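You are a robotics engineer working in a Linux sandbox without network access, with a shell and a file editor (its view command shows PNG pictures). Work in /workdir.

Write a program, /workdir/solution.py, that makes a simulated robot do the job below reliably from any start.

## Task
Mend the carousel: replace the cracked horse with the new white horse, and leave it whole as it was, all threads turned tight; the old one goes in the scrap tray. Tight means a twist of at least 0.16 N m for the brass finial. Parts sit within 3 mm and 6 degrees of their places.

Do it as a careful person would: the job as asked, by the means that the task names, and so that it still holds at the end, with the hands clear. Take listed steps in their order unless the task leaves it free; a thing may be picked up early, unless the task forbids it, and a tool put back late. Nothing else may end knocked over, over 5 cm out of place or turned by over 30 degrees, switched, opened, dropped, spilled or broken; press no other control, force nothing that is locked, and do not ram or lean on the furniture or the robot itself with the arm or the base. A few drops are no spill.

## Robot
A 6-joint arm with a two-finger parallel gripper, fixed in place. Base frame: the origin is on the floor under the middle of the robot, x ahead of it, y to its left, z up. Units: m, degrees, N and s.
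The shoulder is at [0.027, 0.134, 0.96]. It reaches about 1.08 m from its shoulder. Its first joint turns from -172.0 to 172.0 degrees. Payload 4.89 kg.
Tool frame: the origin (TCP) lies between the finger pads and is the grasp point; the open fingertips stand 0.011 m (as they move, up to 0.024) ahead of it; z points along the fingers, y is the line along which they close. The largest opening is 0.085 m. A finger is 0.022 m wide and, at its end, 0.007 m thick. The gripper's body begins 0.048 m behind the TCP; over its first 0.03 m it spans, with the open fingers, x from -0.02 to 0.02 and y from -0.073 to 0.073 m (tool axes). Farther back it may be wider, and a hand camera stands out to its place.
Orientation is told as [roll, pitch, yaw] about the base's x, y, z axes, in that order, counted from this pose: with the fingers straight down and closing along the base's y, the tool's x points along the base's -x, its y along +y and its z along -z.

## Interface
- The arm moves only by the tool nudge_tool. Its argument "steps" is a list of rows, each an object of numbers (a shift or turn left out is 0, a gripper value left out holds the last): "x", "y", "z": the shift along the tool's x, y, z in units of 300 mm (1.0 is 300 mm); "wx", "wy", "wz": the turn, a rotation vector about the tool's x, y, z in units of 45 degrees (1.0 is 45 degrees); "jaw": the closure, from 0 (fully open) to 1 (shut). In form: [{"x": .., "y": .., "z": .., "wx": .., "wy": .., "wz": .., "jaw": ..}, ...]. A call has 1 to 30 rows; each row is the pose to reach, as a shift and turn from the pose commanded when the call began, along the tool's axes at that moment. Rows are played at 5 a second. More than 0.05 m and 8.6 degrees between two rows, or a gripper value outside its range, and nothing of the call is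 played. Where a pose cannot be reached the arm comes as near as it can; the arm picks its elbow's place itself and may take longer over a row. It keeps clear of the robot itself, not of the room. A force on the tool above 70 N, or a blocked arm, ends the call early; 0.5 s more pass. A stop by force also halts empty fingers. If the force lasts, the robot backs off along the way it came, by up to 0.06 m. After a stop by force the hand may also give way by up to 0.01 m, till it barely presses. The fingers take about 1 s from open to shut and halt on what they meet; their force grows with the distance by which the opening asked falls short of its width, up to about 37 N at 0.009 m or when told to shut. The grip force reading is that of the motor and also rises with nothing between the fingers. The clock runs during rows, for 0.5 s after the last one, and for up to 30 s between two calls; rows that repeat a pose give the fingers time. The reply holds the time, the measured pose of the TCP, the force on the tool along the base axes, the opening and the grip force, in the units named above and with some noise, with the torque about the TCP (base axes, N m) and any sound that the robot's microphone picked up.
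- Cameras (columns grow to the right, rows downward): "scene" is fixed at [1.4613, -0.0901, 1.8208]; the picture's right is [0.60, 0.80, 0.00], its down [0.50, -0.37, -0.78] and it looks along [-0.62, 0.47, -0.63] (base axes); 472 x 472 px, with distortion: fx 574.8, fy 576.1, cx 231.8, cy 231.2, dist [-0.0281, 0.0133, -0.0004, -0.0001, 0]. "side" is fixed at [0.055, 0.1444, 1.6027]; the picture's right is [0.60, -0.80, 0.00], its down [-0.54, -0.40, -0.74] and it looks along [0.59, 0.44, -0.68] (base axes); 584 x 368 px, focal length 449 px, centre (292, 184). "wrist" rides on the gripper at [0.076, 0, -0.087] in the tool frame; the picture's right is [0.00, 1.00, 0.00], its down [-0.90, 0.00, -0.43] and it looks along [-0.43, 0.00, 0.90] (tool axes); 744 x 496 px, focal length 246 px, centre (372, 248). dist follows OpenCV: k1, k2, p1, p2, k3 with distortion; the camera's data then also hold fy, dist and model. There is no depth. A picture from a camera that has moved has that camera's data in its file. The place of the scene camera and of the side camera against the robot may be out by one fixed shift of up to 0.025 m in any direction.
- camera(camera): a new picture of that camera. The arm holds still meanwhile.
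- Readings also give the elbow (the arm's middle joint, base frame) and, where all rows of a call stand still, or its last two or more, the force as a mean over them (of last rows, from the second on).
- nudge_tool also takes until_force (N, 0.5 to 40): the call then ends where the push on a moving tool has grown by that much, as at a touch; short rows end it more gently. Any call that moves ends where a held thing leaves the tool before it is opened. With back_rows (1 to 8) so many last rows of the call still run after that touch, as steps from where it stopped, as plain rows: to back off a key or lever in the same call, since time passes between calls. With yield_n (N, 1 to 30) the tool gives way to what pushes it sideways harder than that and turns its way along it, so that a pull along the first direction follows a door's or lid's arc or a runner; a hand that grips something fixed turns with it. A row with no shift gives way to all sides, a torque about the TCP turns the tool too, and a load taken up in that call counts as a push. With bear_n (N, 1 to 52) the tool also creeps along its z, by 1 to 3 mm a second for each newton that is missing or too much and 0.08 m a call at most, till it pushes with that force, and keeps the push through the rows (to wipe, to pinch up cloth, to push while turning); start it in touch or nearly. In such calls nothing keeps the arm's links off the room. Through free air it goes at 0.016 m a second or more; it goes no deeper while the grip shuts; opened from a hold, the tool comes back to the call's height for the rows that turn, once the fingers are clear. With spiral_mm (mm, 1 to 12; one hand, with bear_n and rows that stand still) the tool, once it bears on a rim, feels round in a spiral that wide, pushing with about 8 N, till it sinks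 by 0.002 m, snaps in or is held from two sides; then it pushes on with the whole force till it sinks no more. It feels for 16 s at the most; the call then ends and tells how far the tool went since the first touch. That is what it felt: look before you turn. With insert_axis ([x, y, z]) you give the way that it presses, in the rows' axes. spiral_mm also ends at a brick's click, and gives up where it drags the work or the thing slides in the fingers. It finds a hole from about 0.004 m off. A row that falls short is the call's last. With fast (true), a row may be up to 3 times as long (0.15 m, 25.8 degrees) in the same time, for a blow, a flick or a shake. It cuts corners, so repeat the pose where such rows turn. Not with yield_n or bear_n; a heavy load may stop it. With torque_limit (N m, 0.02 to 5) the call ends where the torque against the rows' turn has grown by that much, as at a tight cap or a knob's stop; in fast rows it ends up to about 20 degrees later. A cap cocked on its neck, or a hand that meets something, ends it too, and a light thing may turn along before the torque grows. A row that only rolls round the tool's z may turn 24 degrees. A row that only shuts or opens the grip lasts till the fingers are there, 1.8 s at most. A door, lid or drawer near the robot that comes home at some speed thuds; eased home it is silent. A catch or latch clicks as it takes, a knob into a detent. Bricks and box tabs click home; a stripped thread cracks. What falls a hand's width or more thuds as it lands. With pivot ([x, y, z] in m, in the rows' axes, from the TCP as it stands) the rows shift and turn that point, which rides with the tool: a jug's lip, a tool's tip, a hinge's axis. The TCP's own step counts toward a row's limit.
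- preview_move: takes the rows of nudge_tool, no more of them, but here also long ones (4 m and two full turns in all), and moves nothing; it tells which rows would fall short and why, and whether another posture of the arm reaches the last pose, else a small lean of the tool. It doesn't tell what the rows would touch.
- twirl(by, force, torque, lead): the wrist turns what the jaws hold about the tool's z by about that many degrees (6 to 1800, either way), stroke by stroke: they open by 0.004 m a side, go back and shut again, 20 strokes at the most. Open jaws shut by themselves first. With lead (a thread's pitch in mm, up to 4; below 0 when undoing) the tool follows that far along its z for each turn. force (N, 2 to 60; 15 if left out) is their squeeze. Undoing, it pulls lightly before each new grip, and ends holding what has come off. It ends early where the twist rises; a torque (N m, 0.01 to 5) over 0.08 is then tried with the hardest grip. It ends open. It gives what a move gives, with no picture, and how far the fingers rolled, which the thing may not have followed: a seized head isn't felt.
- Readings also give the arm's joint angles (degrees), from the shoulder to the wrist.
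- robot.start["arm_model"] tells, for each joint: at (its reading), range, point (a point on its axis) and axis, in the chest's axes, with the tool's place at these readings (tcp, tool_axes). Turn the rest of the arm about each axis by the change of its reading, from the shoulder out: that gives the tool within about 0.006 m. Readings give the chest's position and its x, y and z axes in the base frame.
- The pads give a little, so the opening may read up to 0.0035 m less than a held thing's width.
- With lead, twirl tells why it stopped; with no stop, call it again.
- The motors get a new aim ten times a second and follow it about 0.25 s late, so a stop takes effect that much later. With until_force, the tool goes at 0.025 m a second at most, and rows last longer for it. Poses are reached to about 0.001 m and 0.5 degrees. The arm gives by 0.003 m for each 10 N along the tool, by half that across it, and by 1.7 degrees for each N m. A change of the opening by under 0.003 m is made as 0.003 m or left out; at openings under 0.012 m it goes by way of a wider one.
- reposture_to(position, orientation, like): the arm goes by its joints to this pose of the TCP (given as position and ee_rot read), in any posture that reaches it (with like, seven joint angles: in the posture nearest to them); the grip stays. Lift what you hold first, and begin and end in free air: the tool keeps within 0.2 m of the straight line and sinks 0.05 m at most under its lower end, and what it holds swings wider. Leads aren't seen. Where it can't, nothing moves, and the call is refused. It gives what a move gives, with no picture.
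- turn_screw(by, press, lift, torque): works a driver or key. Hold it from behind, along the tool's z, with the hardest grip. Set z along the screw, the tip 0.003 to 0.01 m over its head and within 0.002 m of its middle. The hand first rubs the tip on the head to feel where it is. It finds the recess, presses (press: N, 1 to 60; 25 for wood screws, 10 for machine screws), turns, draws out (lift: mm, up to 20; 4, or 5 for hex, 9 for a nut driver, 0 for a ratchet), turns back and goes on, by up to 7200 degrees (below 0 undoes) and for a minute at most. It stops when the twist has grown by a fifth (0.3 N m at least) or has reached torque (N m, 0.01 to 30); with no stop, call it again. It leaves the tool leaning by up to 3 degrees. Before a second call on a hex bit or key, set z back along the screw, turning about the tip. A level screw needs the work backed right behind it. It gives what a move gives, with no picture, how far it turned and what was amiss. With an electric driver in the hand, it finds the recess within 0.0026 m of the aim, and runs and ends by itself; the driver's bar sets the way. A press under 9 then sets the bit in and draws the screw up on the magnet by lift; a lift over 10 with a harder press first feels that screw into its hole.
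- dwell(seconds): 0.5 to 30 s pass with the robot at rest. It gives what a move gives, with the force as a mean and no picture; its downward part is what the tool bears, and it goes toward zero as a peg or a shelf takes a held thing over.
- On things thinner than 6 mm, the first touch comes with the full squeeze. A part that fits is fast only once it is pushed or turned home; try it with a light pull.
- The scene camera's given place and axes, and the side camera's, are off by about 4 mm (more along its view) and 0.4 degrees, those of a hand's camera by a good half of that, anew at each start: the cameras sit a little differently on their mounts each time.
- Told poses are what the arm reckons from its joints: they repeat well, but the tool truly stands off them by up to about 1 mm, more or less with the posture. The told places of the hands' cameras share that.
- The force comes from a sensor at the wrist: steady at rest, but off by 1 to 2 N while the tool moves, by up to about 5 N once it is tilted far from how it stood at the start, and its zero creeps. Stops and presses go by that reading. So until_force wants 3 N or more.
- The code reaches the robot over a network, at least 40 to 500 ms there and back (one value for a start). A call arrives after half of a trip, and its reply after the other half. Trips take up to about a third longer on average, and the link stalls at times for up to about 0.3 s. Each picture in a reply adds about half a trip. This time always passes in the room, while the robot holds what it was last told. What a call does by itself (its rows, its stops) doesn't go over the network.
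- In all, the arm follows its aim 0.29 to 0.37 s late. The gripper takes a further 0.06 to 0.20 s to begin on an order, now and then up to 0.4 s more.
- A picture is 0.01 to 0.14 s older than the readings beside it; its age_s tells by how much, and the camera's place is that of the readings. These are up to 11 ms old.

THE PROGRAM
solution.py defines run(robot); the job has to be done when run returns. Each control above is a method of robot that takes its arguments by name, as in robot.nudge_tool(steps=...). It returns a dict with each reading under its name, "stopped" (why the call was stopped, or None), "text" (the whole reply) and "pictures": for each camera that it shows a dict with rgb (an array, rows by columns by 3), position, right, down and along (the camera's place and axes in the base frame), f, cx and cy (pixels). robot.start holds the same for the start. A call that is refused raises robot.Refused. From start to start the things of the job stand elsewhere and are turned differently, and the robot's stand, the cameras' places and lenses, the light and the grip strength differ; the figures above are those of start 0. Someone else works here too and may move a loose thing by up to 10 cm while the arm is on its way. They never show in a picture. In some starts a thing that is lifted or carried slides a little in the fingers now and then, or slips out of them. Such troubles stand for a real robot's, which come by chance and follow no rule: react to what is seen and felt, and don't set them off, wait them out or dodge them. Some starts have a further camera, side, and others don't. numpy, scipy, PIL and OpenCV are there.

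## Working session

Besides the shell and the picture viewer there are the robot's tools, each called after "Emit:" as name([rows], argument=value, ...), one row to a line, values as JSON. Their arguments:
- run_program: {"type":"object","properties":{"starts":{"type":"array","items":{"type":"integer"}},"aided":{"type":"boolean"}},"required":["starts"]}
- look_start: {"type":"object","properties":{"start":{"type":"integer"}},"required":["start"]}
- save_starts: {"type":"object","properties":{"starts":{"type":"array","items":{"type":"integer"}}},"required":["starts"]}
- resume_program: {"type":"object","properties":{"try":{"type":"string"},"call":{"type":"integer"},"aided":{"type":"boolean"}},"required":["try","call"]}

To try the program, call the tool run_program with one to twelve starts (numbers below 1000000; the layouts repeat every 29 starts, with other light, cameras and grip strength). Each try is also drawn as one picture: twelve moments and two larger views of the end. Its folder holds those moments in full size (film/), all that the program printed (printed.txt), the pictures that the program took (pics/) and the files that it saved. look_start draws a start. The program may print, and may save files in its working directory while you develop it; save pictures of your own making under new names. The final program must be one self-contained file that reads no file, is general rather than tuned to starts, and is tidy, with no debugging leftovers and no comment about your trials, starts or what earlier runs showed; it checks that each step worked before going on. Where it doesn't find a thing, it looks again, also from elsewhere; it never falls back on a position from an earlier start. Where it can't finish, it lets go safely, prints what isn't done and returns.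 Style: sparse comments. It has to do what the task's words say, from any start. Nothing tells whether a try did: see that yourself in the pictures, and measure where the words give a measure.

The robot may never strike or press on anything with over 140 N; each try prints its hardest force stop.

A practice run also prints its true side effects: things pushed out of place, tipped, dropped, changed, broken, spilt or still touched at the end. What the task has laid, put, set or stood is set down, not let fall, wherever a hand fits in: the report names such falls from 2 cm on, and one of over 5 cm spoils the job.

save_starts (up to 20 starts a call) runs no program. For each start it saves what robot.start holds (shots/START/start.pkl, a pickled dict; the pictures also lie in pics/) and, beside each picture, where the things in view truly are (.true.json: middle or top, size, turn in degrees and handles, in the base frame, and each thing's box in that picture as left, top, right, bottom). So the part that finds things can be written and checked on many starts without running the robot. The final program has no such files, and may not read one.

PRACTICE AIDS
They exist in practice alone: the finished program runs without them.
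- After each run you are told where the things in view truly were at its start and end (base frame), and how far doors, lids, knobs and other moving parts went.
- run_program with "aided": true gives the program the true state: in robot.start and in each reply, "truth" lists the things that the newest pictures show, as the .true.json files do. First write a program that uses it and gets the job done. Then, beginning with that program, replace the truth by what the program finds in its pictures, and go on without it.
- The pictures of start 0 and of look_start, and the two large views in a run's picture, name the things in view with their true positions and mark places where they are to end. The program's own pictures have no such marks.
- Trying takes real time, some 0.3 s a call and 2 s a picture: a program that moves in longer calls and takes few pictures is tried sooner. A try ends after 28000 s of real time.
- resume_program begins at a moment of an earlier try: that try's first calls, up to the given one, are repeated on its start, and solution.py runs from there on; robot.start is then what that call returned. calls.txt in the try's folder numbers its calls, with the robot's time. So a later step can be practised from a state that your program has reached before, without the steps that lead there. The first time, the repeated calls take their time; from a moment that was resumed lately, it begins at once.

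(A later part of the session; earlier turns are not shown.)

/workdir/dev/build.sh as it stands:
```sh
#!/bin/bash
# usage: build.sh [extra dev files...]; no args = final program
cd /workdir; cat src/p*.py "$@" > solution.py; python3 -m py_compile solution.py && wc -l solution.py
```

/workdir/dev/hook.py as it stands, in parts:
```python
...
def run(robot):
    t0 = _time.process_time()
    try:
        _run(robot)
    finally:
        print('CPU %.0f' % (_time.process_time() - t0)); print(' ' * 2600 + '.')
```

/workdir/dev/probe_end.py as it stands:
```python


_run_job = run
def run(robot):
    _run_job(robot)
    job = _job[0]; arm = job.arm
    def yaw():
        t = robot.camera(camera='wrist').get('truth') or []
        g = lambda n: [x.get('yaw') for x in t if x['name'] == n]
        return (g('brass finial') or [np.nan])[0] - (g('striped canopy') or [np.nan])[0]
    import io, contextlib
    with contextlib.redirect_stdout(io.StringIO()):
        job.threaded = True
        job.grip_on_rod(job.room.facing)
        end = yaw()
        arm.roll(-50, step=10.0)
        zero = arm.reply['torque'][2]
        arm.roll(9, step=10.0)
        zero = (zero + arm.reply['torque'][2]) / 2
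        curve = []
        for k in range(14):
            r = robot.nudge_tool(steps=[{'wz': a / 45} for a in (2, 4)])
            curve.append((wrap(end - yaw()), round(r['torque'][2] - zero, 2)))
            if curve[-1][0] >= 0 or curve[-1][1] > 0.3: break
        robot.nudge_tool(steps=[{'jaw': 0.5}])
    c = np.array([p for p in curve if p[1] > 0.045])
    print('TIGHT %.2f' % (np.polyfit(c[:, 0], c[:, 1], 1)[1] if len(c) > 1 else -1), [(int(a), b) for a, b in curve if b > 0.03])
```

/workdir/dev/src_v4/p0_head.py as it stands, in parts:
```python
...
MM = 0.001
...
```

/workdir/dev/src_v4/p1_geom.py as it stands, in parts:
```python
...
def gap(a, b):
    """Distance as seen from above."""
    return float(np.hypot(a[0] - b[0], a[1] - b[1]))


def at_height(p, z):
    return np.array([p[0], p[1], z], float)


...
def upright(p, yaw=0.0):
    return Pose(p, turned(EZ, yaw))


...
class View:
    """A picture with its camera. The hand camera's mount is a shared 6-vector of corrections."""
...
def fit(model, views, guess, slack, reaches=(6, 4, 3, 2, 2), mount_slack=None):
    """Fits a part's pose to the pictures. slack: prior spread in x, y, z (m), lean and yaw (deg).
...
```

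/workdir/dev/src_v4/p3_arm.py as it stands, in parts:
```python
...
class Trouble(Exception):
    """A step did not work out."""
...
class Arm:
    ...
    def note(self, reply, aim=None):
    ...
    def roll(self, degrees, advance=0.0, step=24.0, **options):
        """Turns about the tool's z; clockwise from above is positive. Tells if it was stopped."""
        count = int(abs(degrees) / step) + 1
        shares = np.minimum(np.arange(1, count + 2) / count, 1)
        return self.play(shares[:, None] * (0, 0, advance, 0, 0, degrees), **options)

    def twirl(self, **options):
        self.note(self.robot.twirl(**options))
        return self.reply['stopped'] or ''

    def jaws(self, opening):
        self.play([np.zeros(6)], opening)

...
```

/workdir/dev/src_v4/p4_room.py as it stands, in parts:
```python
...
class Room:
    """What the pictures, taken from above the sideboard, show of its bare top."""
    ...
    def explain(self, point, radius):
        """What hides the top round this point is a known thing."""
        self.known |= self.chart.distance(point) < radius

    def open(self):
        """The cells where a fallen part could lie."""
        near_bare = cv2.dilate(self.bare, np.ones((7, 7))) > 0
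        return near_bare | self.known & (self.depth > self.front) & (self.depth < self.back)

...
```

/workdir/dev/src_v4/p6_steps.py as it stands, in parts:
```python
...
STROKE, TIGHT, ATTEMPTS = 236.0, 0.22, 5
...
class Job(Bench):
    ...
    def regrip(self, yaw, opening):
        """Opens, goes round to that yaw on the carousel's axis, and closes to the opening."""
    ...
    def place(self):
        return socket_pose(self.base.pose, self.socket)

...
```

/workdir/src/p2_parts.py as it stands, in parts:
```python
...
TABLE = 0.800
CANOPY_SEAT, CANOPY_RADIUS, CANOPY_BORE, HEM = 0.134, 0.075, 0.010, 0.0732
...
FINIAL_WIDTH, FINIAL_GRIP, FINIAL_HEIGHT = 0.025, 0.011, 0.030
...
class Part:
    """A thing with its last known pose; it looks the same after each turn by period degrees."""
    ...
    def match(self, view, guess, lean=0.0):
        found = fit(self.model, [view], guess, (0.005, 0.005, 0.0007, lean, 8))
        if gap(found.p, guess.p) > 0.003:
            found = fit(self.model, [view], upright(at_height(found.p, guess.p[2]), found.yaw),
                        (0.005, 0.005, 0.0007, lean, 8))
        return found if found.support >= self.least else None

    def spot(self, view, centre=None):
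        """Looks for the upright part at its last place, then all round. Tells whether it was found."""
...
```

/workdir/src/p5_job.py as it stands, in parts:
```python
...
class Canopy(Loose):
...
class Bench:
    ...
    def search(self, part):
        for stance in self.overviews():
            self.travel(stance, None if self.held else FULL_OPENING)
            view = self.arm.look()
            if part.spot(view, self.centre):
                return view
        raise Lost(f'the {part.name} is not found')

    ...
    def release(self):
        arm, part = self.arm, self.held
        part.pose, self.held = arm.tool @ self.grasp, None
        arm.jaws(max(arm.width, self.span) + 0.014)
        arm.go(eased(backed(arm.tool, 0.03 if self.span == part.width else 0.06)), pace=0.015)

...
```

```bash
cd /workdir && python3 - <<'E'
from dev.ed import sub
sub(2,'''    """A thing with its last known pose; it looks the same after each turn by period degrees."""

''','''    """A thing with its last known pose; it looks the same after each turn by period degrees."""
    height_slack = 0.0007

''')
sub(2,'''        found = fit(self.model, [view], guess, (0.005, 0.005, 0.0007, lean, 8))
        if gap(found.p, guess.p) > 0.003:
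            found = fit(self.model, [view], upright(at_height(found.p, guess.p[2]), found.yaw),
                        (0.005, 0.005, 0.0007, lean, 8))
''','''        slack = (0.005, 0.005, self.height_slack, lean, 8)
        found = fit(self.model, [view], guess, slack)
        if gap(found.p, guess.p) > 0.003:
            found = fit(self.model, [view], upright(at_height(found.p, guess.p[2]), found.yaw), slack)
''')
sub(6,'''        """Finds everything, and calibrates the hand camera on the canopy."""
        arm, canopy = self.arm, self.canopy
''','''        """Finds everything, and calibrates the hand camera on the canopy."""
        arm, canopy = self.arm, self.canopy
        canopy.height_slack = 0.006
''')
sub(6,'''        facing, start = Room([first], canopy.pose.p).facing, canopy.pose
''','''        facing = Room([first], canopy.pose.p).facing
''')
sub(6,'''        if gap(start.p, canopy.pose.p) > 0.008:
            raise Trouble('the carousel has been moved')
        guess = upright(at_height(canopy.pose.p, TABLE + CANOPY_SEAT), canopy.pose.yaw)
        canopy.pose = fit(canopy_model, [first] + views, guess, (0.005, 0.005, 0.001, 0, 3), (6, 4, 3, 2, 2, 2),
                          np.r_[[0.003] * 3, np.radians([0.4] * 3)])
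        self.centre = at_height(canopy.pose.p, TABLE)
''','''        self.calibrate([first] + views)
        self.centre = at_height(canopy.pose.p, TABLE)
''')
sub(6,'''            self.room.explain(point, radius)

''','''            self.room.explain(point, radius)

    def calibrate(self, views):
        """Corrects the camera's mount so that all views show the canopy in one place."""
        canopy = self.canopy
        guess = upright(at_height(canopy.pose.p, TABLE + CANOPY_SEAT), canopy.pose.yaw)
        pose = fit(canopy_model, views, guess, (0.005, 0.005, 0.001, 0, 3), (16, 12, 9, 6, 4, 3, 2, 2),
                   np.r_[[0.003] * 3, np.radians([0.4] * 3)])
        if not all((seen := canopy.match(view, pose)) and gap(seen.p, pose.p) < 0.002 for view in views):
            self.arm.mount[:] = 0
            raise Trouble('the views of the canopy do not agree')
        canopy.pose, canopy.height_slack = pose, Part.height_slack

''')
sub(6,"STROKE, TIGHT, ATTEMPTS = 236.0, 0.22, 5","STROKE, ATTEMPTS = 236.0, 5\nTIGHT, FIRM = 0.16, 0.23")
sub(6,'''        self.regrip(self.room.facing, 0.0)
        if not any('torque asked' in arm.twirl(by=180, torque=TIGHT, lead=1.0) for _ in range(3)):
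            raise Trouble('the finial does not get tight')
        self.release()
''','''        self.tighten()
        self.release()

    def tighten(self):
        """Turns on by small steps with the hardest grip; the twist is read after each, at rest."""
        arm, twist = self.arm, 0.0
        arm.jaws(FINIAL_WIDTH + 0.009)
        idle = arm.reply['torque'][2]
        self.regrip(self.room.facing, 0.0)
        for _ in range(24):
            arm.roll(4.0)
            twist = max(twist, arm.reply['torque'][2] - idle)
            if twist >= FIRM:
                return
        if twist < TIGHT + 0.02:
            raise Trouble('the finial does not get tight')
''')
sub(3,'''    def twirl(self, **options):
        self.note(self.robot.twirl(**options))
        return self.reply['stopped'] or ''

''','')
E
cat > dev/calib_test.py <<'E'
import sys; sys.path.insert(0,'/workdir')
from dev.lib import *
from types import SimpleNamespace as NS
rng=np.random.default_rng(int(sys.argv[1])); K=float(sys.argv[2])
out=[]; sup=[]
for d in sorted(glob.glob('/workdir/runs/'+sys.argv[3]+'_start*')):
    run=os.path.basename(d); names=[]
    for k in range(14):
        dd=ld(run,'v%02d'%k)
        if dd['who'].startswith('survey') and not dd['mount'].any(): names.append('v%02d'%k)
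        else: m0=dd['mount']; bal=dd['balance']; break
    names=names[:6] if '2001' in run else names
    for trial in range(int(sys.argv[4])):
        syn=np.r_[rng.normal(0,K,3)*(1.3,1.3,2.5)*MM,np.radians(rng.normal(0,K*0.16,3))]
        mount=np.zeros(6); V=[]
        for n in names:
            dd=ld(run,n); t=View(dd['pic'],dd['width'],m0,bal); v=View(dd['pic'],dd['width'],mount,bal)
            v.told_axes=Rotation.from_rotvec(-syn[3:]).as_matrix()@t.axes; v.told_eye=t.eye-syn[:3]@v.told_axes; V.append(v)
        c=Canopy('canopy',canopy_model,canopy_guesses,60); c.height_slack=0.006
        tr=np.array([t for t in ld(run,names[0])['truth'] if t['name']=='striped canopy'][0]['centre'])
        P=[]
        for v in V:
            ok=c.spot(v,at_height(tr,TABLE)) if not c.pose else c.spot(v)
            P.append(c.pose if ok else None)
        if not all(P): print(run,'NOT FOUND',[p is not None for p in P],np.round(syn[:3]*1000,1)); continue
        sup.append(min(p.support for p in P))
        try: Job.calibrate(NS(canopy=c,arm=NS(mount=mount)),V)
        except Trouble as e: print(run,e,np.round(syn[:3]*1000,1)); continue
        out.append(np.abs(mount-syn)[:3].max()*1000)
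print(len(out),'err',np.percentile(out,[50,90,100]).round(2),'least support',np.percentile(sup,[0,10,50]).round(2))
E
(timeout 560 python3 dev/calib_test.py 0 1.5 031 8 > /tmp/c1.txt 2>&1 & timeout 560 python3 dev/calib_test.py 1 2.5 036 8 > /tmp/c2.txt 2>&1; wait); tail -15 /tmp/c1.txt; echo; tail -25 /tmp/c2.txt
```

```text
80 err [0.15 0.33 0.51] least support [0.74 0.76 0.79]

036_start2000 NOT FOUND [True, False, True, True, True] [ 3.1 -8.8  0.3]
036_start2001 NOT FOUND [True, False, True, True, True, True] [ -2.    1.1 -15.4]
036_start2003 NOT FOUND [True, True, False, True, True] [  1.6   5.2 -14.3]
036_start2006 NOT FOUND [True, False, True, True, True] [-4.2 -2.  10.5]
92 err [0.22 0.48 0.72] least support [0.7  0.74 0.78]
```

```bash
cd /workdir && cat > dev/margins.py <<'E'
import glob,re,sys,numpy as np
S={}
for pat in sys.argv[1:]:
  for f in sorted(glob.glob(f'/workdir/runs/{pat}_start*/printed.txt')):
    who=''
    for l in open(f):
        if l.startswith('LOOK'): who='.'.join(l.split()[4].split('.')[:3]).replace('.look','')
        m=re.match(r'(SPOT|HAND|MATCH) (.*?) (?:v\d+ )?(?:(NOT FOUND|UNSEEN)|\[.*?sup (\S+))',l)
        if m: S.setdefault((m[1],m[2],who),[]).append((0.0 if m[3] else float(m[4]),f.split('/')[-2]))
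for k,v in sorted(S.items()):
    a=np.array([x for x,_ in v]); ok=a[a>0]
    if len(a)>=8 and len(ok) and (ok.min()<0.66 or len(ok)<len(a)): print(*k,'n',len(a),'miss',(a==0).sum(),np.percentile(ok,[0,10,50]).round(2),min((x for x in v if x[0]>0))[1])
E
python3 dev/margins.py 028 029 031 036
```

```text
HAND finial remove_finial n 43 miss 37 [0.56 0.56 0.56] 029_start65
HAND finial remove_finial.lay n 42 miss 2 [0.83 0.83 0.83] 036_start1996
HAND finial screw_on.start_thread.over_rod n 42 miss 39 [0.49 0.49 0.49] 028_start78
SPOT block remove_finial.grip_on_rod.sight n 44 miss 14 [0.5  0.55 0.68] 028_start82
SPOT canopy survey.sight n 179 miss 0 [0.59 0.65 0.8 ] 031_start86
SPOT carousel find_cracked n 43 miss 0 [0.65 0.74 0.78] 029_start70
SPOT carousel fit_new n 131 miss 2 [0.51 0.65 0.73] 036_start2004
SPOT finial screw_on.take_finial.sight n 47 miss 2 [0.59 0.8  0.86] 031_start84
SPOT tray remove_finial.grip_on_rod.sight n 44 miss 1 [0.46 0.53 0.72] 028_start87
SPOT tray scrap_old n 43 miss 0 [0.54 0.62 0.71] 029_start65
SPOT tray survey.sight n 43 miss 0 [0.63 0.71 0.83] 031_start79
```

```bash
cd /workdir && python3 - <<'E'
import glob,re,numpy as np
G={};M={}
for f in glob.glob('runs/0[23]*_start*/printed.txt'):
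    s=f.split('_start')[1].split('/')[0]; t=open(f).read()
    g=[int(x) for x in re.findall(r'unscrew.roll.* g(\d+)',t)]
    if g: G[s]=int(np.median(g))
    m=re.search(r'MOUNT \[(.*?)\]',t)
    if m: M[s]=float(m[1].split()[2])
print(sorted(G.items(),key=lambda x:x[1])[:5], sorted(M.items(),key=lambda x:x[1])[:2], sorted(M.items(),key=lambda x:x[1])[-2:])
E
dev/build.sh && python3 dev/lint.py; sed -i "s/print(' ' \* 2600 + '.')/pass/" dev/hook.py; python3 - <<'E'
p='/workdir/dev/hook.py'; s=open(p).read(); s=s.replace("t0)); pass","t0)); print(' ' * 2600 + '.')"); open(p,'w').write(s)
p='/workdir/dev/probe_end.py'; s=open(p).read()
if "2600" not in s: s+="    print(' ' * 2600 + '.')\n"
open(p,'w').write(s)
E
tail -3 dev/hook.py; dev/build.sh dev/hook.py dev/probe_end.py
```

```text
[('56', 28), ('2000', 28), ('17', 29), ('86', 29), ('70', 29)] [('76', -6.38), ('39', -4.95)] [('2', 4.85), ('19', 5.84)]
1951 solution.py
unused run
attrs stored never loaded set()
        _run(robot)
    finally:
        print('CPU %.0f' % (_time.process_time() - t0)); print(' ' * 2600 + '.')
2061 solution.py
```

Emit:
run_program(starts=[2008,2009,2010,2011,2012,2013,2014,2001,2000,56,76,19], aided=true)

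```text
start 2008: the program ran to its end; ended at 488 s after 280 calls; force stops 0; side effects: none; picture: runs/038_start2008/film.png
truly, at the start (base frame, m): carousel base middle [0.59, 0.6, 0.899], turned 8.0 degrees; white horse middle [0.781, 0.551, 0.855], turned -25.0 degrees; white horse middle [0.639, 0.608, 0.891], turned 98.0 degrees; white horse middle [0.54, 0.592, 0.891], turned -82.0 degrees; striped canopy middle [0.59, 0.6, 0.961], turned 8.0 degrees; brass finial middle [0.59, 0.6, 1.004], turned 8.0 degrees; cracked horse middle [0.598, 0.55, 0.891], turned 8.0 degrees; scrap tray top [0.355, 0.615, 0.804], turned 0.0 degrees
truly, at the end (base frame, m): carousel base middle [0.589, 0.599, 0.899], turned 8.0 degrees; white horse middle [0.597, 0.55, 0.891], turned 8.0 degrees; white horse middle [0.638, 0.607, 0.891], turned 98.0 degrees; striped canopy middle [0.589, 0.6, 0.961], turned 8.0 degrees; brass finial middle [0.589, 0.599, 1.004], turned 62.0 degrees; cracked horse middle [0.362, 0.62, 0.811], turned 110.0 degrees; scrap tray top [0.355, 0.615, 0.804], turned 0.0 degrees; wooden block middle [0.78, 0.551, 0.808], turned -25.0 degrees; scrap tray middle [0.355, 0.615, 0.817], turned 0.0 degrees; leaflet middle [0.92, 0.77, 0.933], turned 2.0 degrees; top wrapping sideboard drawer middle [0.45, 0.624, 0.63], slid to 0.0 (shut 0.0, open 0.308)
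truly, parts that move: top wrapping sideboard drawer slides from 0 (shut) to 308 (open) mm: 0 at the start, 0 to 0 on the way, 0 at the end
                                                                                                                                                                                                                                                                                                                                                                                                                                                                                                                                                                                                                                                                                                                                                                                                                                                                                                                                                                                                                                                                                                                                                                                                                                                                                                                                                                                                                                                                                                                                                                                                                                                                                                                                                                                                                                                                                                                                                                                                                                                                                                                                                                                                                                                                                                                                                   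                                                                                                                                                                                                                                               .

start 2009: the program ran to its end; ended at 506 s after 297 calls; force stops 0; side effects: none; picture: runs/038_start2009/film.png
truly, at the start (base frame, m): carousel base middle [0.514, 0.636, 0.899], turned -19.0 degrees; white horse middle [0.69, 0.474, 0.855], turned -3.0 degrees; white horse middle [0.561, 0.621, 0.891], turned 71.0 degrees; white horse middle [0.528, 0.684, 0.891], turned 161.0 degrees; white horse middle [0.466, 0.651, 0.891], turned -109.0 degrees; striped canopy middle [0.514, 0.636, 0.961], turned -19.0 degrees; brass finial middle [0.514, 0.636, 1.004], turned -19.0 degrees; cracked horse middle [0.499, 0.589, 0.891], turned -19.0 degrees; scrap tray top [0.305, 0.515, 0.804], turned 0.0 degrees
truly, at the end (base frame, m): carousel base middle [0.514, 0.637, 0.899], turned -19.0 degrees; white horse middle [0.499, 0.589, 0.891], turned -19.0 degrees; white horse middle [0.561, 0.622, 0.891], turned 71.0 degrees; white horse middle [0.529, 0.684, 0.891], turned 161.0 degrees; white horse middle [0.466, 0.652, 0.891], turned -109.0 degrees; striped canopy middle [0.514, 0.637, 0.961], turned -19.0 degrees; brass finial middle [0.514, 0.637, 1.004], turned 86.0 degrees; cracked horse middle [0.273, 0.48, 0.811], turned 62.0 degrees; scrap tray top [0.282, 0.48, 0.804], turned -1.0 degrees; wooden block middle [0.689, 0.474, 0.808], turned -3.0 degrees; scrap tray middle [0.282, 0.48, 0.817], turned -1.0 degrees; leaflet middle [0.853, 0.674, 0.933], turned -1.0 degrees; top wrapping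 sideboard drawer middle [0.4, 0.524, 0.63], slid to 0.0 (shut 0.0, open 0.308)
truly, parts that move: top wrapping sideboard drawer slides from 0 (shut) to 308 (open) mm: 0 at the start, 0 to 0 on the way, 0 at the end; middle wrapping sideboard drawer slides from 0 (shut) to 308 (open) mm: 0 at the start, 0 to 0 on the way, 0 at the end
                                                                                                                                                                                                                                                                                                                                                                                                                                                                                                                                                                                                                                                                                                                                                                                                                                                                                                                                                                                                                                                                                                                                                                                                                                                                                                                                                                                                                                                                                                                                                                                                                                                                                                                                                                                                                                                                                                                                                                                                                                                                                                                                          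                                                                                                                                                                                                                                                                                                                                                                                                                                                        .

start 2010: the program ran to its end; ended at 481 s after 273 calls; force stops 0; side effects: none; picture: runs/038_start2010/film.png
truly, at the start (base frame, m): carousel base middle [0.522, 0.709, 0.899], turned 23.0 degrees; white horse middle [0.74, 0.655, 0.855], turned -22.0 degrees; white horse middle [0.568, 0.73, 0.891], turned 113.0 degrees; white horse middle [0.502, 0.755, 0.891], turned -157.0 degrees; white horse middle [0.476, 0.689, 0.891], turned -67.0 degrees; striped canopy middle [0.522, 0.709, 0.961], turned 23.0 degrees; brass finial middle [0.522, 0.709, 1.004], turned 23.0 degrees; cracked horse middle [0.542, 0.664, 0.891], turned 23.0 degrees; scrap tray top [0.305, 0.715, 0.804], turned 0.0 degrees
truly, at the end (base frame, m): carousel base middle [0.522, 0.709, 0.899], turned 23.0 degrees; white horse middle [0.542, 0.663, 0.891], turned 22.0 degrees; white horse middle [0.568, 0.729, 0.891], turned 113.0 degrees; white horse middle [0.502, 0.755, 0.891], turned -157.0 degrees; white horse middle [0.476, 0.689, 0.891], turned -67.0 degrees; striped canopy middle [0.522, 0.709, 0.961], turned 22.0 degrees; brass finial middle [0.522, 0.709, 1.004], turned 90.0 degrees; cracked horse middle [0.314, 0.719, 0.811], turned 126.0 degrees; scrap tray top [0.305, 0.715, 0.804], turned 0.0 degrees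; scrap tray middle [0.305, 0.715, 0.817], turned 0.0 degrees; wooden block middle [0.739, 0.655, 0.808], turned -22.0 degrees; leaflet middle [0.857, 0.872, 0.933], turned 3.0 degrees; top wrapping sideboard drawer middle [0.4, 0.724, 0.63], slid to 0.0 (shut 0.0, open 0.308)
truly, parts that move: top wrapping sideboard drawer slides from 0 (shut) to 308 (open) mm: 0 at the start, 0 to 0 on the way, 0 at the end
                                                                                                                                                                                                                                                                                                                                                                                                                                                                                                                                                                                                                                                                                                                                                                                                                                                                                                                                                                                                                                                                                                                                                                                                                                                                                                                                                                                                                                                                                                                                                                                                                                                                                                                                                                                                                                                                                                                                                                                                                                                             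                                                                                                                                                                                                                                                                                                                                                                                                                                                                                                                                     .

start 2011: the program ran to its end; ended at 487 s after 304 calls; force stops 0; side effects: none; picture: runs/038_start2011/film.png
truly, at the start (base frame, m): carousel base middle [0.475, 0.674, 0.899], turned 20.0 degrees; white horse middle [0.649, 0.604, 0.855], turned -34.0 degrees; white horse middle [0.522, 0.692, 0.891], turned 110.0 degrees; white horse middle [0.457, 0.72, 0.891], turned -160.0 degrees; white horse middle [0.428, 0.656, 0.891], turned -70.0 degrees; striped canopy middle [0.475, 0.674, 0.961], turned 20.0 degrees; brass finial middle [0.475, 0.674, 1.004], turned 20.0 degrees; cracked horse middle [0.493, 0.627, 0.891], turned 20.0 degrees; scrap tray top [0.255, 0.665, 0.804], turned 0.0 degrees
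truly, at the end (base frame, m): carousel base middle [0.476, 0.675, 0.899], turned 19.0 degrees; white horse middle [0.493, 0.628, 0.891], turned 19.0 degrees; white horse middle [0.522, 0.692, 0.891], turned 109.0 degrees; white horse middle [0.458, 0.721, 0.891], turned -161.0 degrees; white horse middle [0.429, 0.657, 0.891], turned -71.0 degrees; striped canopy middle [0.476, 0.675, 0.961], turned 19.0 degrees; brass finial middle [0.476, 0.675, 1.004], turned 87.0 degrees; cracked horse middle [0.249, 0.662, 0.811], turned -58.0 degrees; scrap tray top [0.254, 0.664, 0.804], turned 0.0 degrees; wooden block middle [0.648, 0.605, 0.808], turned -34.0 degrees; scrap tray middle [0.254, 0.664, 0.817], turned 0.0 degrees; leaflet middle [0.8, 0.808, 0.933], turned 0.0 degrees; top wrapping sideboard drawer middle [0.35, 0.674, 0.63], slid to 0.0 (shut 0.0, open 0.308)
truly, parts that move: top wrapping sideboard drawer slides from 0 (shut) to 308 (open) mm: 0 at the start, 0 to 0 on the way, 0 at the end; middle wrapping sideboard drawer slides from 0 (shut) to 308 (open) mm: 0 at the start, 0 to 0 on the way, 0 at the end
                                                                                                                                                                                                                                                                                                                                                                                                                                                                                                                                                                                                                                                                                                                                                                                                                                                                                                                                                                                                                                                                                                                                                                                                                                                                                                     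                                                                                                                                                                                                                                                                                                                                                                                                                                                                                                                                                                                                                                                                                                                                                                                                                                                                                                                                                                                                                                                                                                                                                                                                                                                                                             .

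start 2012: the program ran to its end; ended at 467 s after 274 calls; force stops 0; side effects: none; picture: runs/038_start2012/film.png
truly, at the start (base frame, m): carousel base middle [0.477, 0.629, 0.899], turned -10.0 degrees; white horse middle [0.655, 0.584, 0.855], turned -24.0 degrees; white horse middle [0.526, 0.622, 0.891], turned 80.0 degrees; white horse middle [0.484, 0.678, 0.891], turned 170.0 degrees; white horse middle [0.427, 0.637, 0.891], turned -100.0 degrees; striped canopy middle [0.477, 0.629, 0.961], turned -10.0 degrees; brass finial middle [0.477, 0.629, 1.004], turned -10.0 degrees; cracked horse middle [0.469, 0.58, 0.891], turned -10.0 degrees; scrap tray top [0.255, 0.615, 0.804], turned 0.0 degrees
truly, at the end (base frame, m): carousel base middle [0.477, 0.629, 0.899], turned -10.0 degrees; white horse middle [0.47, 0.58, 0.891], turned -9.0 degrees; white horse middle [0.526, 0.622, 0.891], turned 80.0 degrees; white horse middle [0.485, 0.679, 0.891], turned 170.0 degrees; striped canopy middle [0.477, 0.63, 0.961], turned -10.0 degrees; brass finial middle [0.477, 0.629, 1.004], turned 56.0 degrees; cracked horse middle [0.251, 0.61, 0.811], turned -29.0 degrees; scrap tray top [0.255, 0.615, 0.804], turned 0.0 degrees; wooden block middle [0.654, 0.584, 0.808], turned -24.0 degrees; scrap tray middle [0.255, 0.615, 0.817], turned 0.0 degrees; leaflet middle [0.816, 0.786, 0.933], turned 0.0 degrees; top wrapping sideboard drawer middle [0.35, 0.624, 0.63], slid to 0.0 (shut 0.0, open 0.308)
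truly, parts that move: top wrapping sideboard drawer slides from 0 (shut) to 308 (open) mm: 0 at the start, 0 to 0 on the way, 0 at the end; middle wrapping sideboard drawer slides from 0 (shut) to 308 (open) mm: 0 at the start, 0 to 0 on the way, 0 at the end
                                                                                                                                                                                                                                                                                                                                                                                                                                                                                                                                                                                                                                                                                                                                                                                                                                                                                                                                                                                                                                                                                                                                                                                                                                                                                                                                                                                                                                                                                                                                                                                                                                                                                                                                                                                                                                                                                                                                                                                                                                                                                                                                                                                                                          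                                                                                                                                                                                                                                                                                                                                                                        .

start 2013: the program ran to its end; ended at 540 s after 277 calls; force stops 0; side effects: none; picture: runs/038_start2013/film.png
truly, at the start (base frame, m): carousel base middle [0.475, 0.643, 0.899], turned 13.0 degrees; white horse middle [0.677, 0.521, 0.855], turned 18.0 degrees; white horse middle [0.524, 0.655, 0.891], turned 103.0 degrees; white horse middle [0.463, 0.692, 0.891], turned -167.0 degrees; white horse middle [0.426, 0.631, 0.891], turned -77.0 degrees; striped canopy middle [0.475, 0.643, 0.961], turned 13.0 degrees; brass finial middle [0.475, 0.643, 1.004], turned 13.0 degrees; cracked horse middle [0.487, 0.595, 0.891], turned 13.0 degrees; scrap tray top [0.255, 0.565, 0.804], turned 0.0 degrees
truly, at the end (base frame, m): carousel base middle [0.475, 0.643, 0.899], turned 12.0 degrees; white horse middle [0.487, 0.595, 0.891], turned 12.0 degrees; white horse middle [0.523, 0.655, 0.891], turned 102.0 degrees; white horse middle [0.463, 0.692, 0.891], turned -168.0 degrees; white horse middle [0.426, 0.632, 0.891], turned -78.0 degrees; striped canopy middle [0.475, 0.644, 0.961], turned 12.0 degrees; brass finial middle [0.475, 0.643, 1.004], turned 109.0 degrees; cracked horse middle [0.252, 0.56, 0.811], turned -27.0 degrees; scrap tray top [0.255, 0.565, 0.804], turned 0.0 degrees; scrap tray middle [0.255, 0.565, 0.817], turned 0.0 degrees; wooden block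 middle [0.676, 0.52, 0.808], turned 18.0 degrees; leaflet middle [0.81, 0.709, 0.933], turned 2.0 degrees; top wrapping sideboard drawer middle [0.35, 0.574, 0.63], slid to 0.0 (shut 0.0, open 0.308)
truly, parts that move: top wrapping sideboard drawer slides from 0 (shut) to 308 (open) mm: 0 at the start, 0 to 0 on the way, 0 at the end; middle wrapping sideboard drawer slides from 0 (shut) to 308 (open) mm: 0 at the start, 0 to 0 on the way, 0 at the end
                                                                                                                                                                                                                                                                                                                                                                                                                                                                                                                                                                                                                                                                                                                                                                                                                                                                                                                                                                                                                                                                                                                                                                                                                                                                                                                                                                                                                                                                                                                                                                                                                                                                                                                                                                                                                                                                                                                                                                                                                 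                                                                                                                                                                                                                                                                                                                                                                                                                                                                                                                                                                                 .

start 2014: the program ran to its end; ended at 528 s after 278 calls; force stops 0; side effects: none; picture: runs/038_start2014/film.png
truly, at the start (base frame, m): carousel base middle [0.448, 0.727, 0.899], turned -7.0 degrees; white horse middle [0.651, 0.511, 0.855], turned -18.0 degrees; white horse middle [0.498, 0.721, 0.891], turned 83.0 degrees; white horse middle [0.454, 0.777, 0.891], turned 173.0 degrees; white horse middle [0.399, 0.732, 0.891], turned -97.0 degrees; striped canopy middle [0.448, 0.727, 0.961], turned -7.0 degrees; brass finial middle [0.448, 0.727, 1.004], turned -7.0 degrees; cracked horse middle [0.443, 0.677, 0.891], turned -7.0 degrees; scrap tray top [0.255, 0.565, 0.804], turned 0.0 degrees; scrap tray middle [0.255, 0.565, 0.817], turned 0.0 degrees
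truly, at the end (base frame, m): carousel base middle [0.448, 0.727, 0.899], turned -7.0 degrees; white horse middle [0.443, 0.677, 0.891], turned -7.0 degrees; white horse middle [0.498, 0.721, 0.891], turned 83.0 degrees; white horse middle [0.453, 0.776, 0.891], turned 173.0 degrees; white horse middle [0.398, 0.732, 0.891], turned -97.0 degrees; striped canopy middle [0.448, 0.726, 0.961], turned -7.0 degrees; brass finial middle [0.448, 0.727, 1.004], turned 25.0 degrees; cracked horse middle [0.25, 0.557, 0.811], turned -25.0 degrees; scrap tray top [0.255, 0.565, 0.804], turned 0.0 degrees; scrap tray middle [0.255, 0.565, 0.817], turned 0.0 degrees; wooden block middle [0.65, 0.511, 0.808], turned -18.0 degrees; leaflet middle [0.798, 0.695, 0.933], turned -2.0 degrees; top wrapping sideboard drawer middle [0.35, 0.574, 0.63], slid to 0.0 (shut 0.0, open 0.308)
truly, parts that move: top wrapping sideboard drawer slides from 0 (shut) to 308 (open) mm: 0 at the start, 0 to 0 on the way, 0 at the end; middle wrapping sideboard drawer slides from 0 (shut) to 308 (open) mm: 0 at the start, 0 to 0 on the way, 0 at the end
                                                                                                                                                                                                                                                                                                                                                                                                                                                                                                                                                                                                                                                                                                                                                                                                                                                                                                                                                                                                                                                                                                                                                                                                                                                                                                      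                                                                                                                                                                                                                                                                                                                                                                                                                                                                                                                                                                                                                                                                                                                                                                                                                                                                                                                                                                                                                                                                                                                                                                                                                                                                                            .

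start 2001: the program ran to its end; ended at 434 s after 268 calls; force stops 0; side effects: none; picture: runs/038_start2001/film.png
truly, at the start (base frame, m): carousel base middle [0.573, 0.685, 0.899], turned -23.0 degrees; white horse middle [0.722, 0.509, 0.855], turned -32.0 degrees; white horse middle [0.619, 0.666, 0.891], turned 67.0 degrees; white horse middle [0.592, 0.731, 0.891], turned 157.0 degrees; white horse middle [0.526, 0.704, 0.891], turned -113.0 degrees; striped canopy middle [0.573, 0.685, 0.961], turned -23.0 degrees; brass finial middle [0.573, 0.685, 1.004], turned -23.0 degrees; cracked horse middle [0.554, 0.639, 0.891], turned -23.0 degrees; scrap tray top [0.355, 0.565, 0.804], turned 0.0 degrees; tissue box middle [0.099, 0.629, 0.836], turned 18.0 degrees; scrap tray middle [0.355, 0.565, 0.817], turned 0.0 degrees
truly, at the end (base frame, m): carousel base middle [0.573, 0.685, 0.899], turned -23.0 degrees; white horse middle [0.554, 0.639, 0.891], turned -24.0 degrees; white horse middle [0.619, 0.666, 0.891], turned 67.0 degrees; white horse middle [0.592, 0.731, 0.891], turned 157.0 degrees; striped canopy middle [0.573, 0.685, 0.961], turned -24.0 degrees; brass finial middle [0.573, 0.685, 1.004], turned -3.0 degrees; cracked horse middle [0.35, 0.558, 0.811], turned -22.0 degrees; scrap tray top [0.355, 0.565, 0.804], turned 0.0 degrees; wooden block middle [0.722, 0.51, 0.808], turned -32.0 degrees; scrap tray middle [0.355, 0.565, 0.817], turned 0.0 degrees; leaflet middle [0.922, 0.73, 0.933], turned 1.0 degrees; top wrapping sideboard drawer middle [0.45, 0.574, 0.63], slid to 0.0 (shut 0.0, open 0.308)
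truly, parts that move: top wrapping sideboard drawer slides from 0 (shut) to 308 (open) mm: 0 at the start, 0 to 0 on the way, 0 at the end; middle wrapping sideboard drawer slides from 0 (shut) to 308 (open) mm: 0 at the start, 0 to 0 on the way, 0 at the end
                                                                                                                                                                                                                                                                                                                                                                                                                                                                                                                                                                                                                                                                                                                                                                                                                                                                                                                                                                                                                                                                                                                                                                                                                                                                                                                                                                                                                                                                                                                                                                                                                                                                                                                                                                                                                                                                                                                                                                                                                                                                                                                                                                                                                          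                                                                                                                                                                                                                                                                                                                                                                        .

start 2000: the program ran to its end; ended at 489 s after 287 calls; force stops 0; side effects: none; picture: runs/038_start2000/film.png
truly, at the start (base frame, m): carousel base middle [0.538, 0.506, 0.899], turned 2.0 degrees; white horse middle [0.712, 0.447, 0.855], turned 19.0 degrees; white horse middle [0.588, 0.509, 0.891], turned 92.0 degrees; white horse middle [0.488, 0.502, 0.891], turned -88.0 degrees; striped canopy middle [0.538, 0.506, 0.961], turned 2.0 degrees; brass finial middle [0.538, 0.506, 1.004], turned 2.0 degrees; cracked horse middle [0.541, 0.456, 0.891], turned 2.0 degrees; scrap tray top [0.355, 0.515, 0.804], turned 0.0 degrees
truly, at the end (base frame, m): carousel base middle [0.538, 0.506, 0.899], turned 2.0 degrees; white horse middle [0.541, 0.456, 0.891], turned 2.0 degrees; white horse middle [0.588, 0.509, 0.891], turned 92.0 degrees; striped canopy middle [0.539, 0.506, 0.961], turned 2.0 degrees; brass finial middle [0.538, 0.506, 1.004], turned 70.0 degrees; cracked horse middle [0.354, 0.505, 0.811], turned -17.0 degrees; scrap tray top [0.355, 0.515, 0.804], turned 0.0 degrees; wooden block middle [0.711, 0.447, 0.808], turned 19.0 degrees; scrap tray middle [0.355, 0.515, 0.817], turned 0.0 degrees; leaflet middle [0.865, 0.645, 0.933], turned 0.0 degrees; top wrapping sideboard drawer middle [0.45, 0.524, 0.63], slid to 0.0 (shut 0.0, open 0.308)
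truly, parts that move: top wrapping sideboard drawer slides from 0 (shut) to 308 (open) mm: 0 at the start, 0 to 0 on the way, 0 at the end; middle wrapping sideboard drawer slides from 0 (shut) to 308 (open) mm: 0 at the start, 0 to 0 on the way, 0 at the end
                                                                                                                                                                                                                                                                                                                                                                                                                                                                                                                                                                                                                                                                                                                                                                                                                                                                                                                                                                                                                                                                                                                                                                                                                                                                                                                                                                                                                                                                                                                                                                                                                                                                                                                                                                                                                                                                                                                                                                                                                                                                                                                                                                                                                          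                                                                                                                                                                                                                                                                                                                                                                        .

start 56: the program ran to its end; ended at 438 s after 268 calls; force stops 0; side effects: none; picture: runs/038_start56/film.png
truly, at the start (base frame, m): carousel base middle [0.464, 0.634, 0.899], turned 19.0 degrees; white horse middle [0.651, 0.534, 0.855], turned -2.0 degrees; white horse middle [0.511, 0.651, 0.891], turned 109.0 degrees; white horse middle [0.417, 0.616, 0.891], turned -71.0 degrees; striped canopy middle [0.464, 0.634, 0.961], turned 19.0 degrees; brass finial middle [0.464, 0.634, 1.004], turned 19.0 degrees; cracked horse middle [0.481, 0.587, 0.891], turned 19.0 degrees; scrap tray top [0.255, 0.615, 0.804], turned 0.0 degrees
truly, at the end (base frame, m): carousel base middle [0.464, 0.634, 0.899], turned 19.0 degrees; white horse middle [0.482, 0.586, 0.891], turned 19.0 degrees; white horse middle [0.511, 0.651, 0.891], turned 109.0 degrees; striped canopy middle [0.464, 0.633, 0.961], turned 19.0 degrees; brass finial middle [0.464, 0.634, 1.004], turned 86.0 degrees; cracked horse middle [0.254, 0.606, 0.811], turned -20.0 degrees; scrap tray top [0.255, 0.615, 0.804], turned 0.0 degrees; scrap tray middle [0.255, 0.615, 0.817], turned 0.0 degrees; wooden block middle [0.65, 0.534, 0.808], turned -2.0 degrees; leaflet middle [0.791, 0.771, 0.933], turned 0.0 degrees; top wrapping sideboard drawer middle [0.35, 0.624, 0.63], slid to 0.0 (shut 0.0, open 0.308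)
truly, parts that move: top wrapping sideboard drawer slides from 0 (shut) to 308 (open) mm: 0 at the start, 0 to 0 on the way, 0 at the end; middle wrapping sideboard drawer slides from 0 (shut) to 308 (open) mm: 0 at the start, 0 to 0 on the way, 0 at the end
                                                                                                                                                                                                                                                                                                                                                                                                                                                                                                                                                                                                                                                                                                                                                                                                                                                                                                                                                                                                                                                                                                                                                                                                                                                                                                                                                                                                                                                                                                                                                                                                                                                                                                                                                                                                                                                                                                                                                                                                                                                                                                                                                                                                                        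                                                                                                                                                                                                                                                                                                                                                                          .

start 76: the program ran to its end; ended at 479 s after 290 calls; force stops 0; side effects: none; picture: runs/038_start76/film.png
truly, at the start (base frame, m): carousel base middle [0.458, 0.594, 0.899], turned 5.0 degrees; white horse middle [0.645, 0.502, 0.855], turned -30.0 degrees; white horse middle [0.508, 0.6, 0.891], turned 95.0 degrees; white horse middle [0.452, 0.644, 0.891], turned -175.0 degrees; white horse middle [0.408, 0.588, 0.891], turned -85.0 degrees; striped canopy middle [0.458, 0.594, 0.961], turned 5.0 degrees; brass finial middle [0.458, 0.594, 1.004], turned 5.0 degrees; cracked horse middle [0.464, 0.544, 0.891], turned 5.0 degrees; scrap tray top [0.255, 0.565, 0.804], turned 0.0 degrees; scrap tray middle [0.255, 0.565, 0.817], turned 0.0 degrees
truly, at the end (base frame, m): carousel base middle [0.458, 0.594, 0.899], turned 5.0 degrees; white horse middle [0.464, 0.544, 0.891], turned 6.0 degrees; white horse middle [0.508, 0.6, 0.891], turned 95.0 degrees; white horse middle [0.453, 0.644, 0.891], turned -175.0 degrees; white horse middle [0.408, 0.589, 0.891], turned -85.0 degrees; striped canopy middle [0.458, 0.594, 0.961], turned 6.0 degrees; brass finial middle [0.458, 0.594, 1.004], turned 73.0 degrees; cracked horse middle [0.251, 0.559, 0.811], turned -34.0 degrees; scrap tray top [0.255, 0.565, 0.804], turned 0.0 degrees; scrap tray middle [0.255, 0.565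, 0.817], turned 0.0 degrees; wooden block middle [0.644, 0.503, 0.808], turned -30.0 degrees; leaflet middle [0.82, 0.704, 0.933], turned 1.0 degrees; top wrapping sideboard drawer middle [0.35, 0.574, 0.63], slid to 0.0 (shut 0.0, open 0.308)
truly, parts that move: top wrapping sideboard drawer slides from 0 (shut) to 308 (open) mm: 0 at the start, 0 to 0 on the way, 0 at the end; middle wrapping sideboard drawer slides from 0 (shut) to 308 (open) mm: 0 at the start, 0 to 0 on the way, 0 at the end
                                                                                                                                                                                                                                                                                                                                                                                                                                                                                                                                                                                                                                                                                                                                                                                                                                                                                                                                                                                                                                                                                                                                                                                                                                                                                                                                                                                                                                                                                                                                                                                                                                                                                                                                                                                                                                                                                                                                                                     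                                                                                                                                                                                                                                                                                                                                                                                                                                                                                                                                                                                                                             .

start 19: the program ran to its end; ended at 725 s after 356 calls; force stops 0; side effects: none; picture: runs/038_start19/film.png
truly, at the start (base frame, m): carousel base middle [0.622, 0.593, 0.899], turned -30.0 degrees; white horse middle [0.858, 0.477, 0.855], turned -5.0 degrees; white horse middle [0.666, 0.569, 0.891], turned 60.0 degrees; white horse middle [0.646, 0.637, 0.891], turned 150.0 degrees; white horse middle [0.578, 0.617, 0.891], turned -120.0 degrees; striped canopy middle [0.622, 0.593, 0.961], turned -30.0 degrees; brass finial middle [0.622, 0.593, 1.004], turned -30.0 degrees; cracked horse middle [0.598, 0.549, 0.891], turned -30.0 degrees; scrap tray top [0.405, 0.515, 0.804], turned 0.0 degrees; scrap tray middle [0.405, 0.515, 0.817], turned 0.0 degrees; tissue box middle [0.148, 0.579, 0.836], turned 18.0 degrees
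truly, at the end (base frame, m): carousel base middle [0.62, 0.593, 0.899], turned -31.0 degrees; white horse middle [0.595, 0.549, 0.891], turned -32.0 degrees; white horse middle [0.663, 0.568, 0.891], turned 59.0 degrees; white horse middle [0.645, 0.636, 0.891], turned 149.0 degrees; white horse middle [0.577, 0.618, 0.891], turned -121.0 degrees; striped canopy middle [0.62, 0.593, 0.961], turned -30.0 degrees; brass finial middle [0.62, 0.593, 1.004], turned 48.0 degrees; cracked horse middle [0.402, 0.506, 0.811], turned -30.0 degrees; scrap tray top [0.405, 0.514, 0.804], turned 0.0 degrees; scrap tray middle [0.405, 0.514, 0.817], turned 0.0 degrees; wooden block middle [0.857, 0.477, 0.808], turned -5.0 degrees; leaflet middle [0.951, 0.691, 0.933], turned -1.0 degrees; top wrapping sideboard drawer middle [0.5, 0.524, 0.63], slid to 0.0 (shut 0.0, open 0.308)
truly, parts that move: top wrapping sideboard drawer slides from 0 (shut) to 308 (open) mm: 0 at the start, 0 to 0 on the way, 0 at the end; middle wrapping sideboard drawer slides from 0 (shut) to 308 (open) mm: 0 at the start, 0 to 0 on the way, 0 at the end
                                                                                                                                                                                                                                                                                                                                                                                                                                                                                                                                                                                                                                                                                                                                                                                                                                                                                                                                                                                                                                                                                                                                                                                                                                                                                                     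                                                                                                                                                                                                                                                                                                                                                                                                                                                                                                                                                                                                                                                                                                                                                                                                                                                                                                                                                                                                                                                                                                                                                                                                                                                                                             .
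```

```bash
cd /workdir && for d in runs/038_start*; do echo "$(basename $d) $(grep -h '^TIGHT' $d/printed.txt | cut -c1-130) | $(grep 'tighten.roll' $d/printed.txt | grep -o ' T[-0-9.]*' | tr -d 'T\n')"; grep -h "^Could\|^Not done" $d/printed.txt | cut -c1-130; done; grep "SPOT tray" runs/038_start2009/printed.txt | cut -c1-140; python3 dev/st.py 038_start19 20
```

```text
038_start19 TIGHT 0.26 [(-17, 0.04), (-13, 0.09), (-9, 0.14), (-5, 0.18), (-2, 0.24), (1, 0.28)] |  0.17 0.22 0.18 0.13 0.09 0.12 0.25
Could not take the finial off: stopped in row 8: the held thing left the tool; the commanded pose is now the measured one.
Could not stand the finial up: the fingers met something on their way to the finial.
Could not stand the finial up: the fingers met something on their way to the finial.
Could not stand the finial up: the fingers met something on their way to the finial.
Could not stand the finial up: the fingers met something on their way to the finial.
038_start2000 TIGHT 0.25 [(-19, 0.05), (-16, 0.07), (-12, 0.12), (-9, 0.15), (-6, 0.17), (-3, 0.21), (0, 0.27)] |  0.20 0.22 0.26
038_start2001 TIGHT 0.29 [(-20, 0.04), (-16, 0.05), (-12, 0.11), (-8, 0.17), (-5, 0.18), (-2, 0.29), (1, 0.31)] |  0.15 0.17 0.21 0.22 0.33
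038_start2008 TIGHT 0.25 [(-17, 0.04), (-13, 0.08), (-9, 0.13), (-7, 0.15), (-7, 0.07), (-7, 0.15), (-4, 0.19), (-1, 0.25), (2, 0.29)] |  0.19 0.21 0.28
038_start2009 TIGHT 0.22 [(-13, 0.08), (-9, 0.1), (-5, 0.13), (-2, 0.22), (1, 0.23)] |  0.08 0.11 0.15 0.21 0.26
Could not lay the cracked horse in the tray: stopped in row 9: the held thing left the tool; the commanded pose is now the measure
038_start2010 TIGHT 0.24 [(-17, 0.05), (-13, 0.1), (-9, 0.15), (-6, 0.15), (-2, 0.2), (1, 0.28)] |  0.13 0.18 0.20 0.25
038_start2011 TIGHT 0.29 [(-20, 0.06), (-16, 0.11), (-12, 0.15), (-8, 0.18), (-5, 0.24), (-2, 0.28), (0, 0.29)] |  0.10 0.15 0.18 0.23 0.30
038_start2012 TIGHT 0.33 [(-18, 0.1), (-14, 0.13), (-11, 0.19), (-7, 0.22), (-4, 0.27), (-2, 0.32)] |  0.11 0.15 0.15 0.21 0.23 0.35
038_start2013 TIGHT 0.23 [(-17, 0.05), (-13, 0.1), (-9, 0.13), (-5, 0.19), (-2, 0.22), (2, 0.23)] |  0.13 0.19 0.22
038_start2014 TIGHT 0.27 [(-17, 0.09), (-13, 0.12), (-9, 0.15), (-6, 0.2), (-2, 0.24), (1, 0.3)] |  0.10 0.13 0.15 0.19 0.28
038_start56 TIGHT 0.23 [(-17, 0.07), (-13, 0.1), (-9, 0.12), (-5, 0.19), (-2, 0.21), (1, 0.25)] |  0.09 0.13 0.14 0.14 0.22
038_start76 TIGHT 0.24 [(-17, 0.06), (-13, 0.08), (-9, 0.12), (-5, 0.17), (-2, 0.21), (1, 0.28)] |  0.11 0.14 0.24
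SPOT tray v00 [305.6 515.4 799.8] yaw -0.1 lean 0.0 sup 0.73  TRUE [0.305, 0.515, 0.804] yaw 0.0 tilt None z None
SPOT tray v05 [305.5 516.6 799.8] yaw 0.6 lean 0.0 sup 0.55  TRUE [0.305, 0.515, 0.804] yaw 0.0 tilt None z None
SPOT tray v18 [305.7 515.1 799.8] yaw -0.0 lean 0.0 sup 0.73  TRUE [0.305, 0.515, 0.804] yaw 0.0 tilt None z None
SPOT tray v30 NOT FOUND  TRUE [0.333, 0.51, 0.804] yaw -9.0 tilt None z None
SPOT tray v31 [333.2 510.2 800. ] yaw -8.6 lean 0.0 sup 0.73  TRUE [0.333, 0.51, 0.804] yaw -9.0 tilt None z None
SPOT tray v32 [280.6 470.3 798.8] yaw -0.6 lean 0.0 sup 0.67  TRUE [0.28, 0.47, 0.804] yaw -1.0 tilt None z None
SPOT tray v33 [280.5 470.  799. ] yaw -0.6 lean 0.0 sup 0.86  TRUE [0.28, 0.47, 0.804] yaw -1.0 tilt None z None
SPOT tray v46 [282.5 480.1 799.8] yaw -1.3 lean 0.0 sup 0.75  TRUE [0.282, 0.48, 0.804] yaw -1.0 tilt None z None
== 038_start19
96: lay finial 752,498,800 l0 c0
98: Could not take the finial off: stopped in row 8: the held thing left the tool.
113: see finial v18 near 692,542,810: 0.78 694,535,812 l88 c-60 T 694,536,812 l90
118: Could not stand the finial up: the fingers met something on their way to the finial.
128: see finial v21 near 689,543,810: 0.77 694,535,812 l89 c-60 T 694,536,812 l90
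133: Could not stand the finial up: the fingers met something on their way to the finial.
143: see finial v24 near 689,543,810: 0.75 694,535,812 l89 c-59 T 694,536,812 l90
147: Could not stand the finial up: the fingers met something on their way to the finial.
165: lay canopy 467,692,800 l0 c0
184: see finial v33 near 689,543,810: 0.69 694,535,812 l92 c-59 T 694,536,812 l90
189: Could not stand the finial up: the fingers met something on their way to the finial.
199: see finial v36 near 689,543,810: 0.61 694,535,812 l92 c-60 T 694,536,812 l90
204: lay finial 724,496,805 l28 c130
219: see finial v40 near 722,498,810: 0.76 727,495,815 l4 c-150 T 728,496,815 l0
235: lay cracked horse 374,464,807 l80 c59
249: see cracked horse v47 near 406,514,810: 0.82 401,507,811 l90 c59 T 402,506,811 l90
322: see finial v61 near 728,496,810: 0.73 728,495,815 l3 c-156 T 728,496,815 l0
416: The carousel is mended.
```

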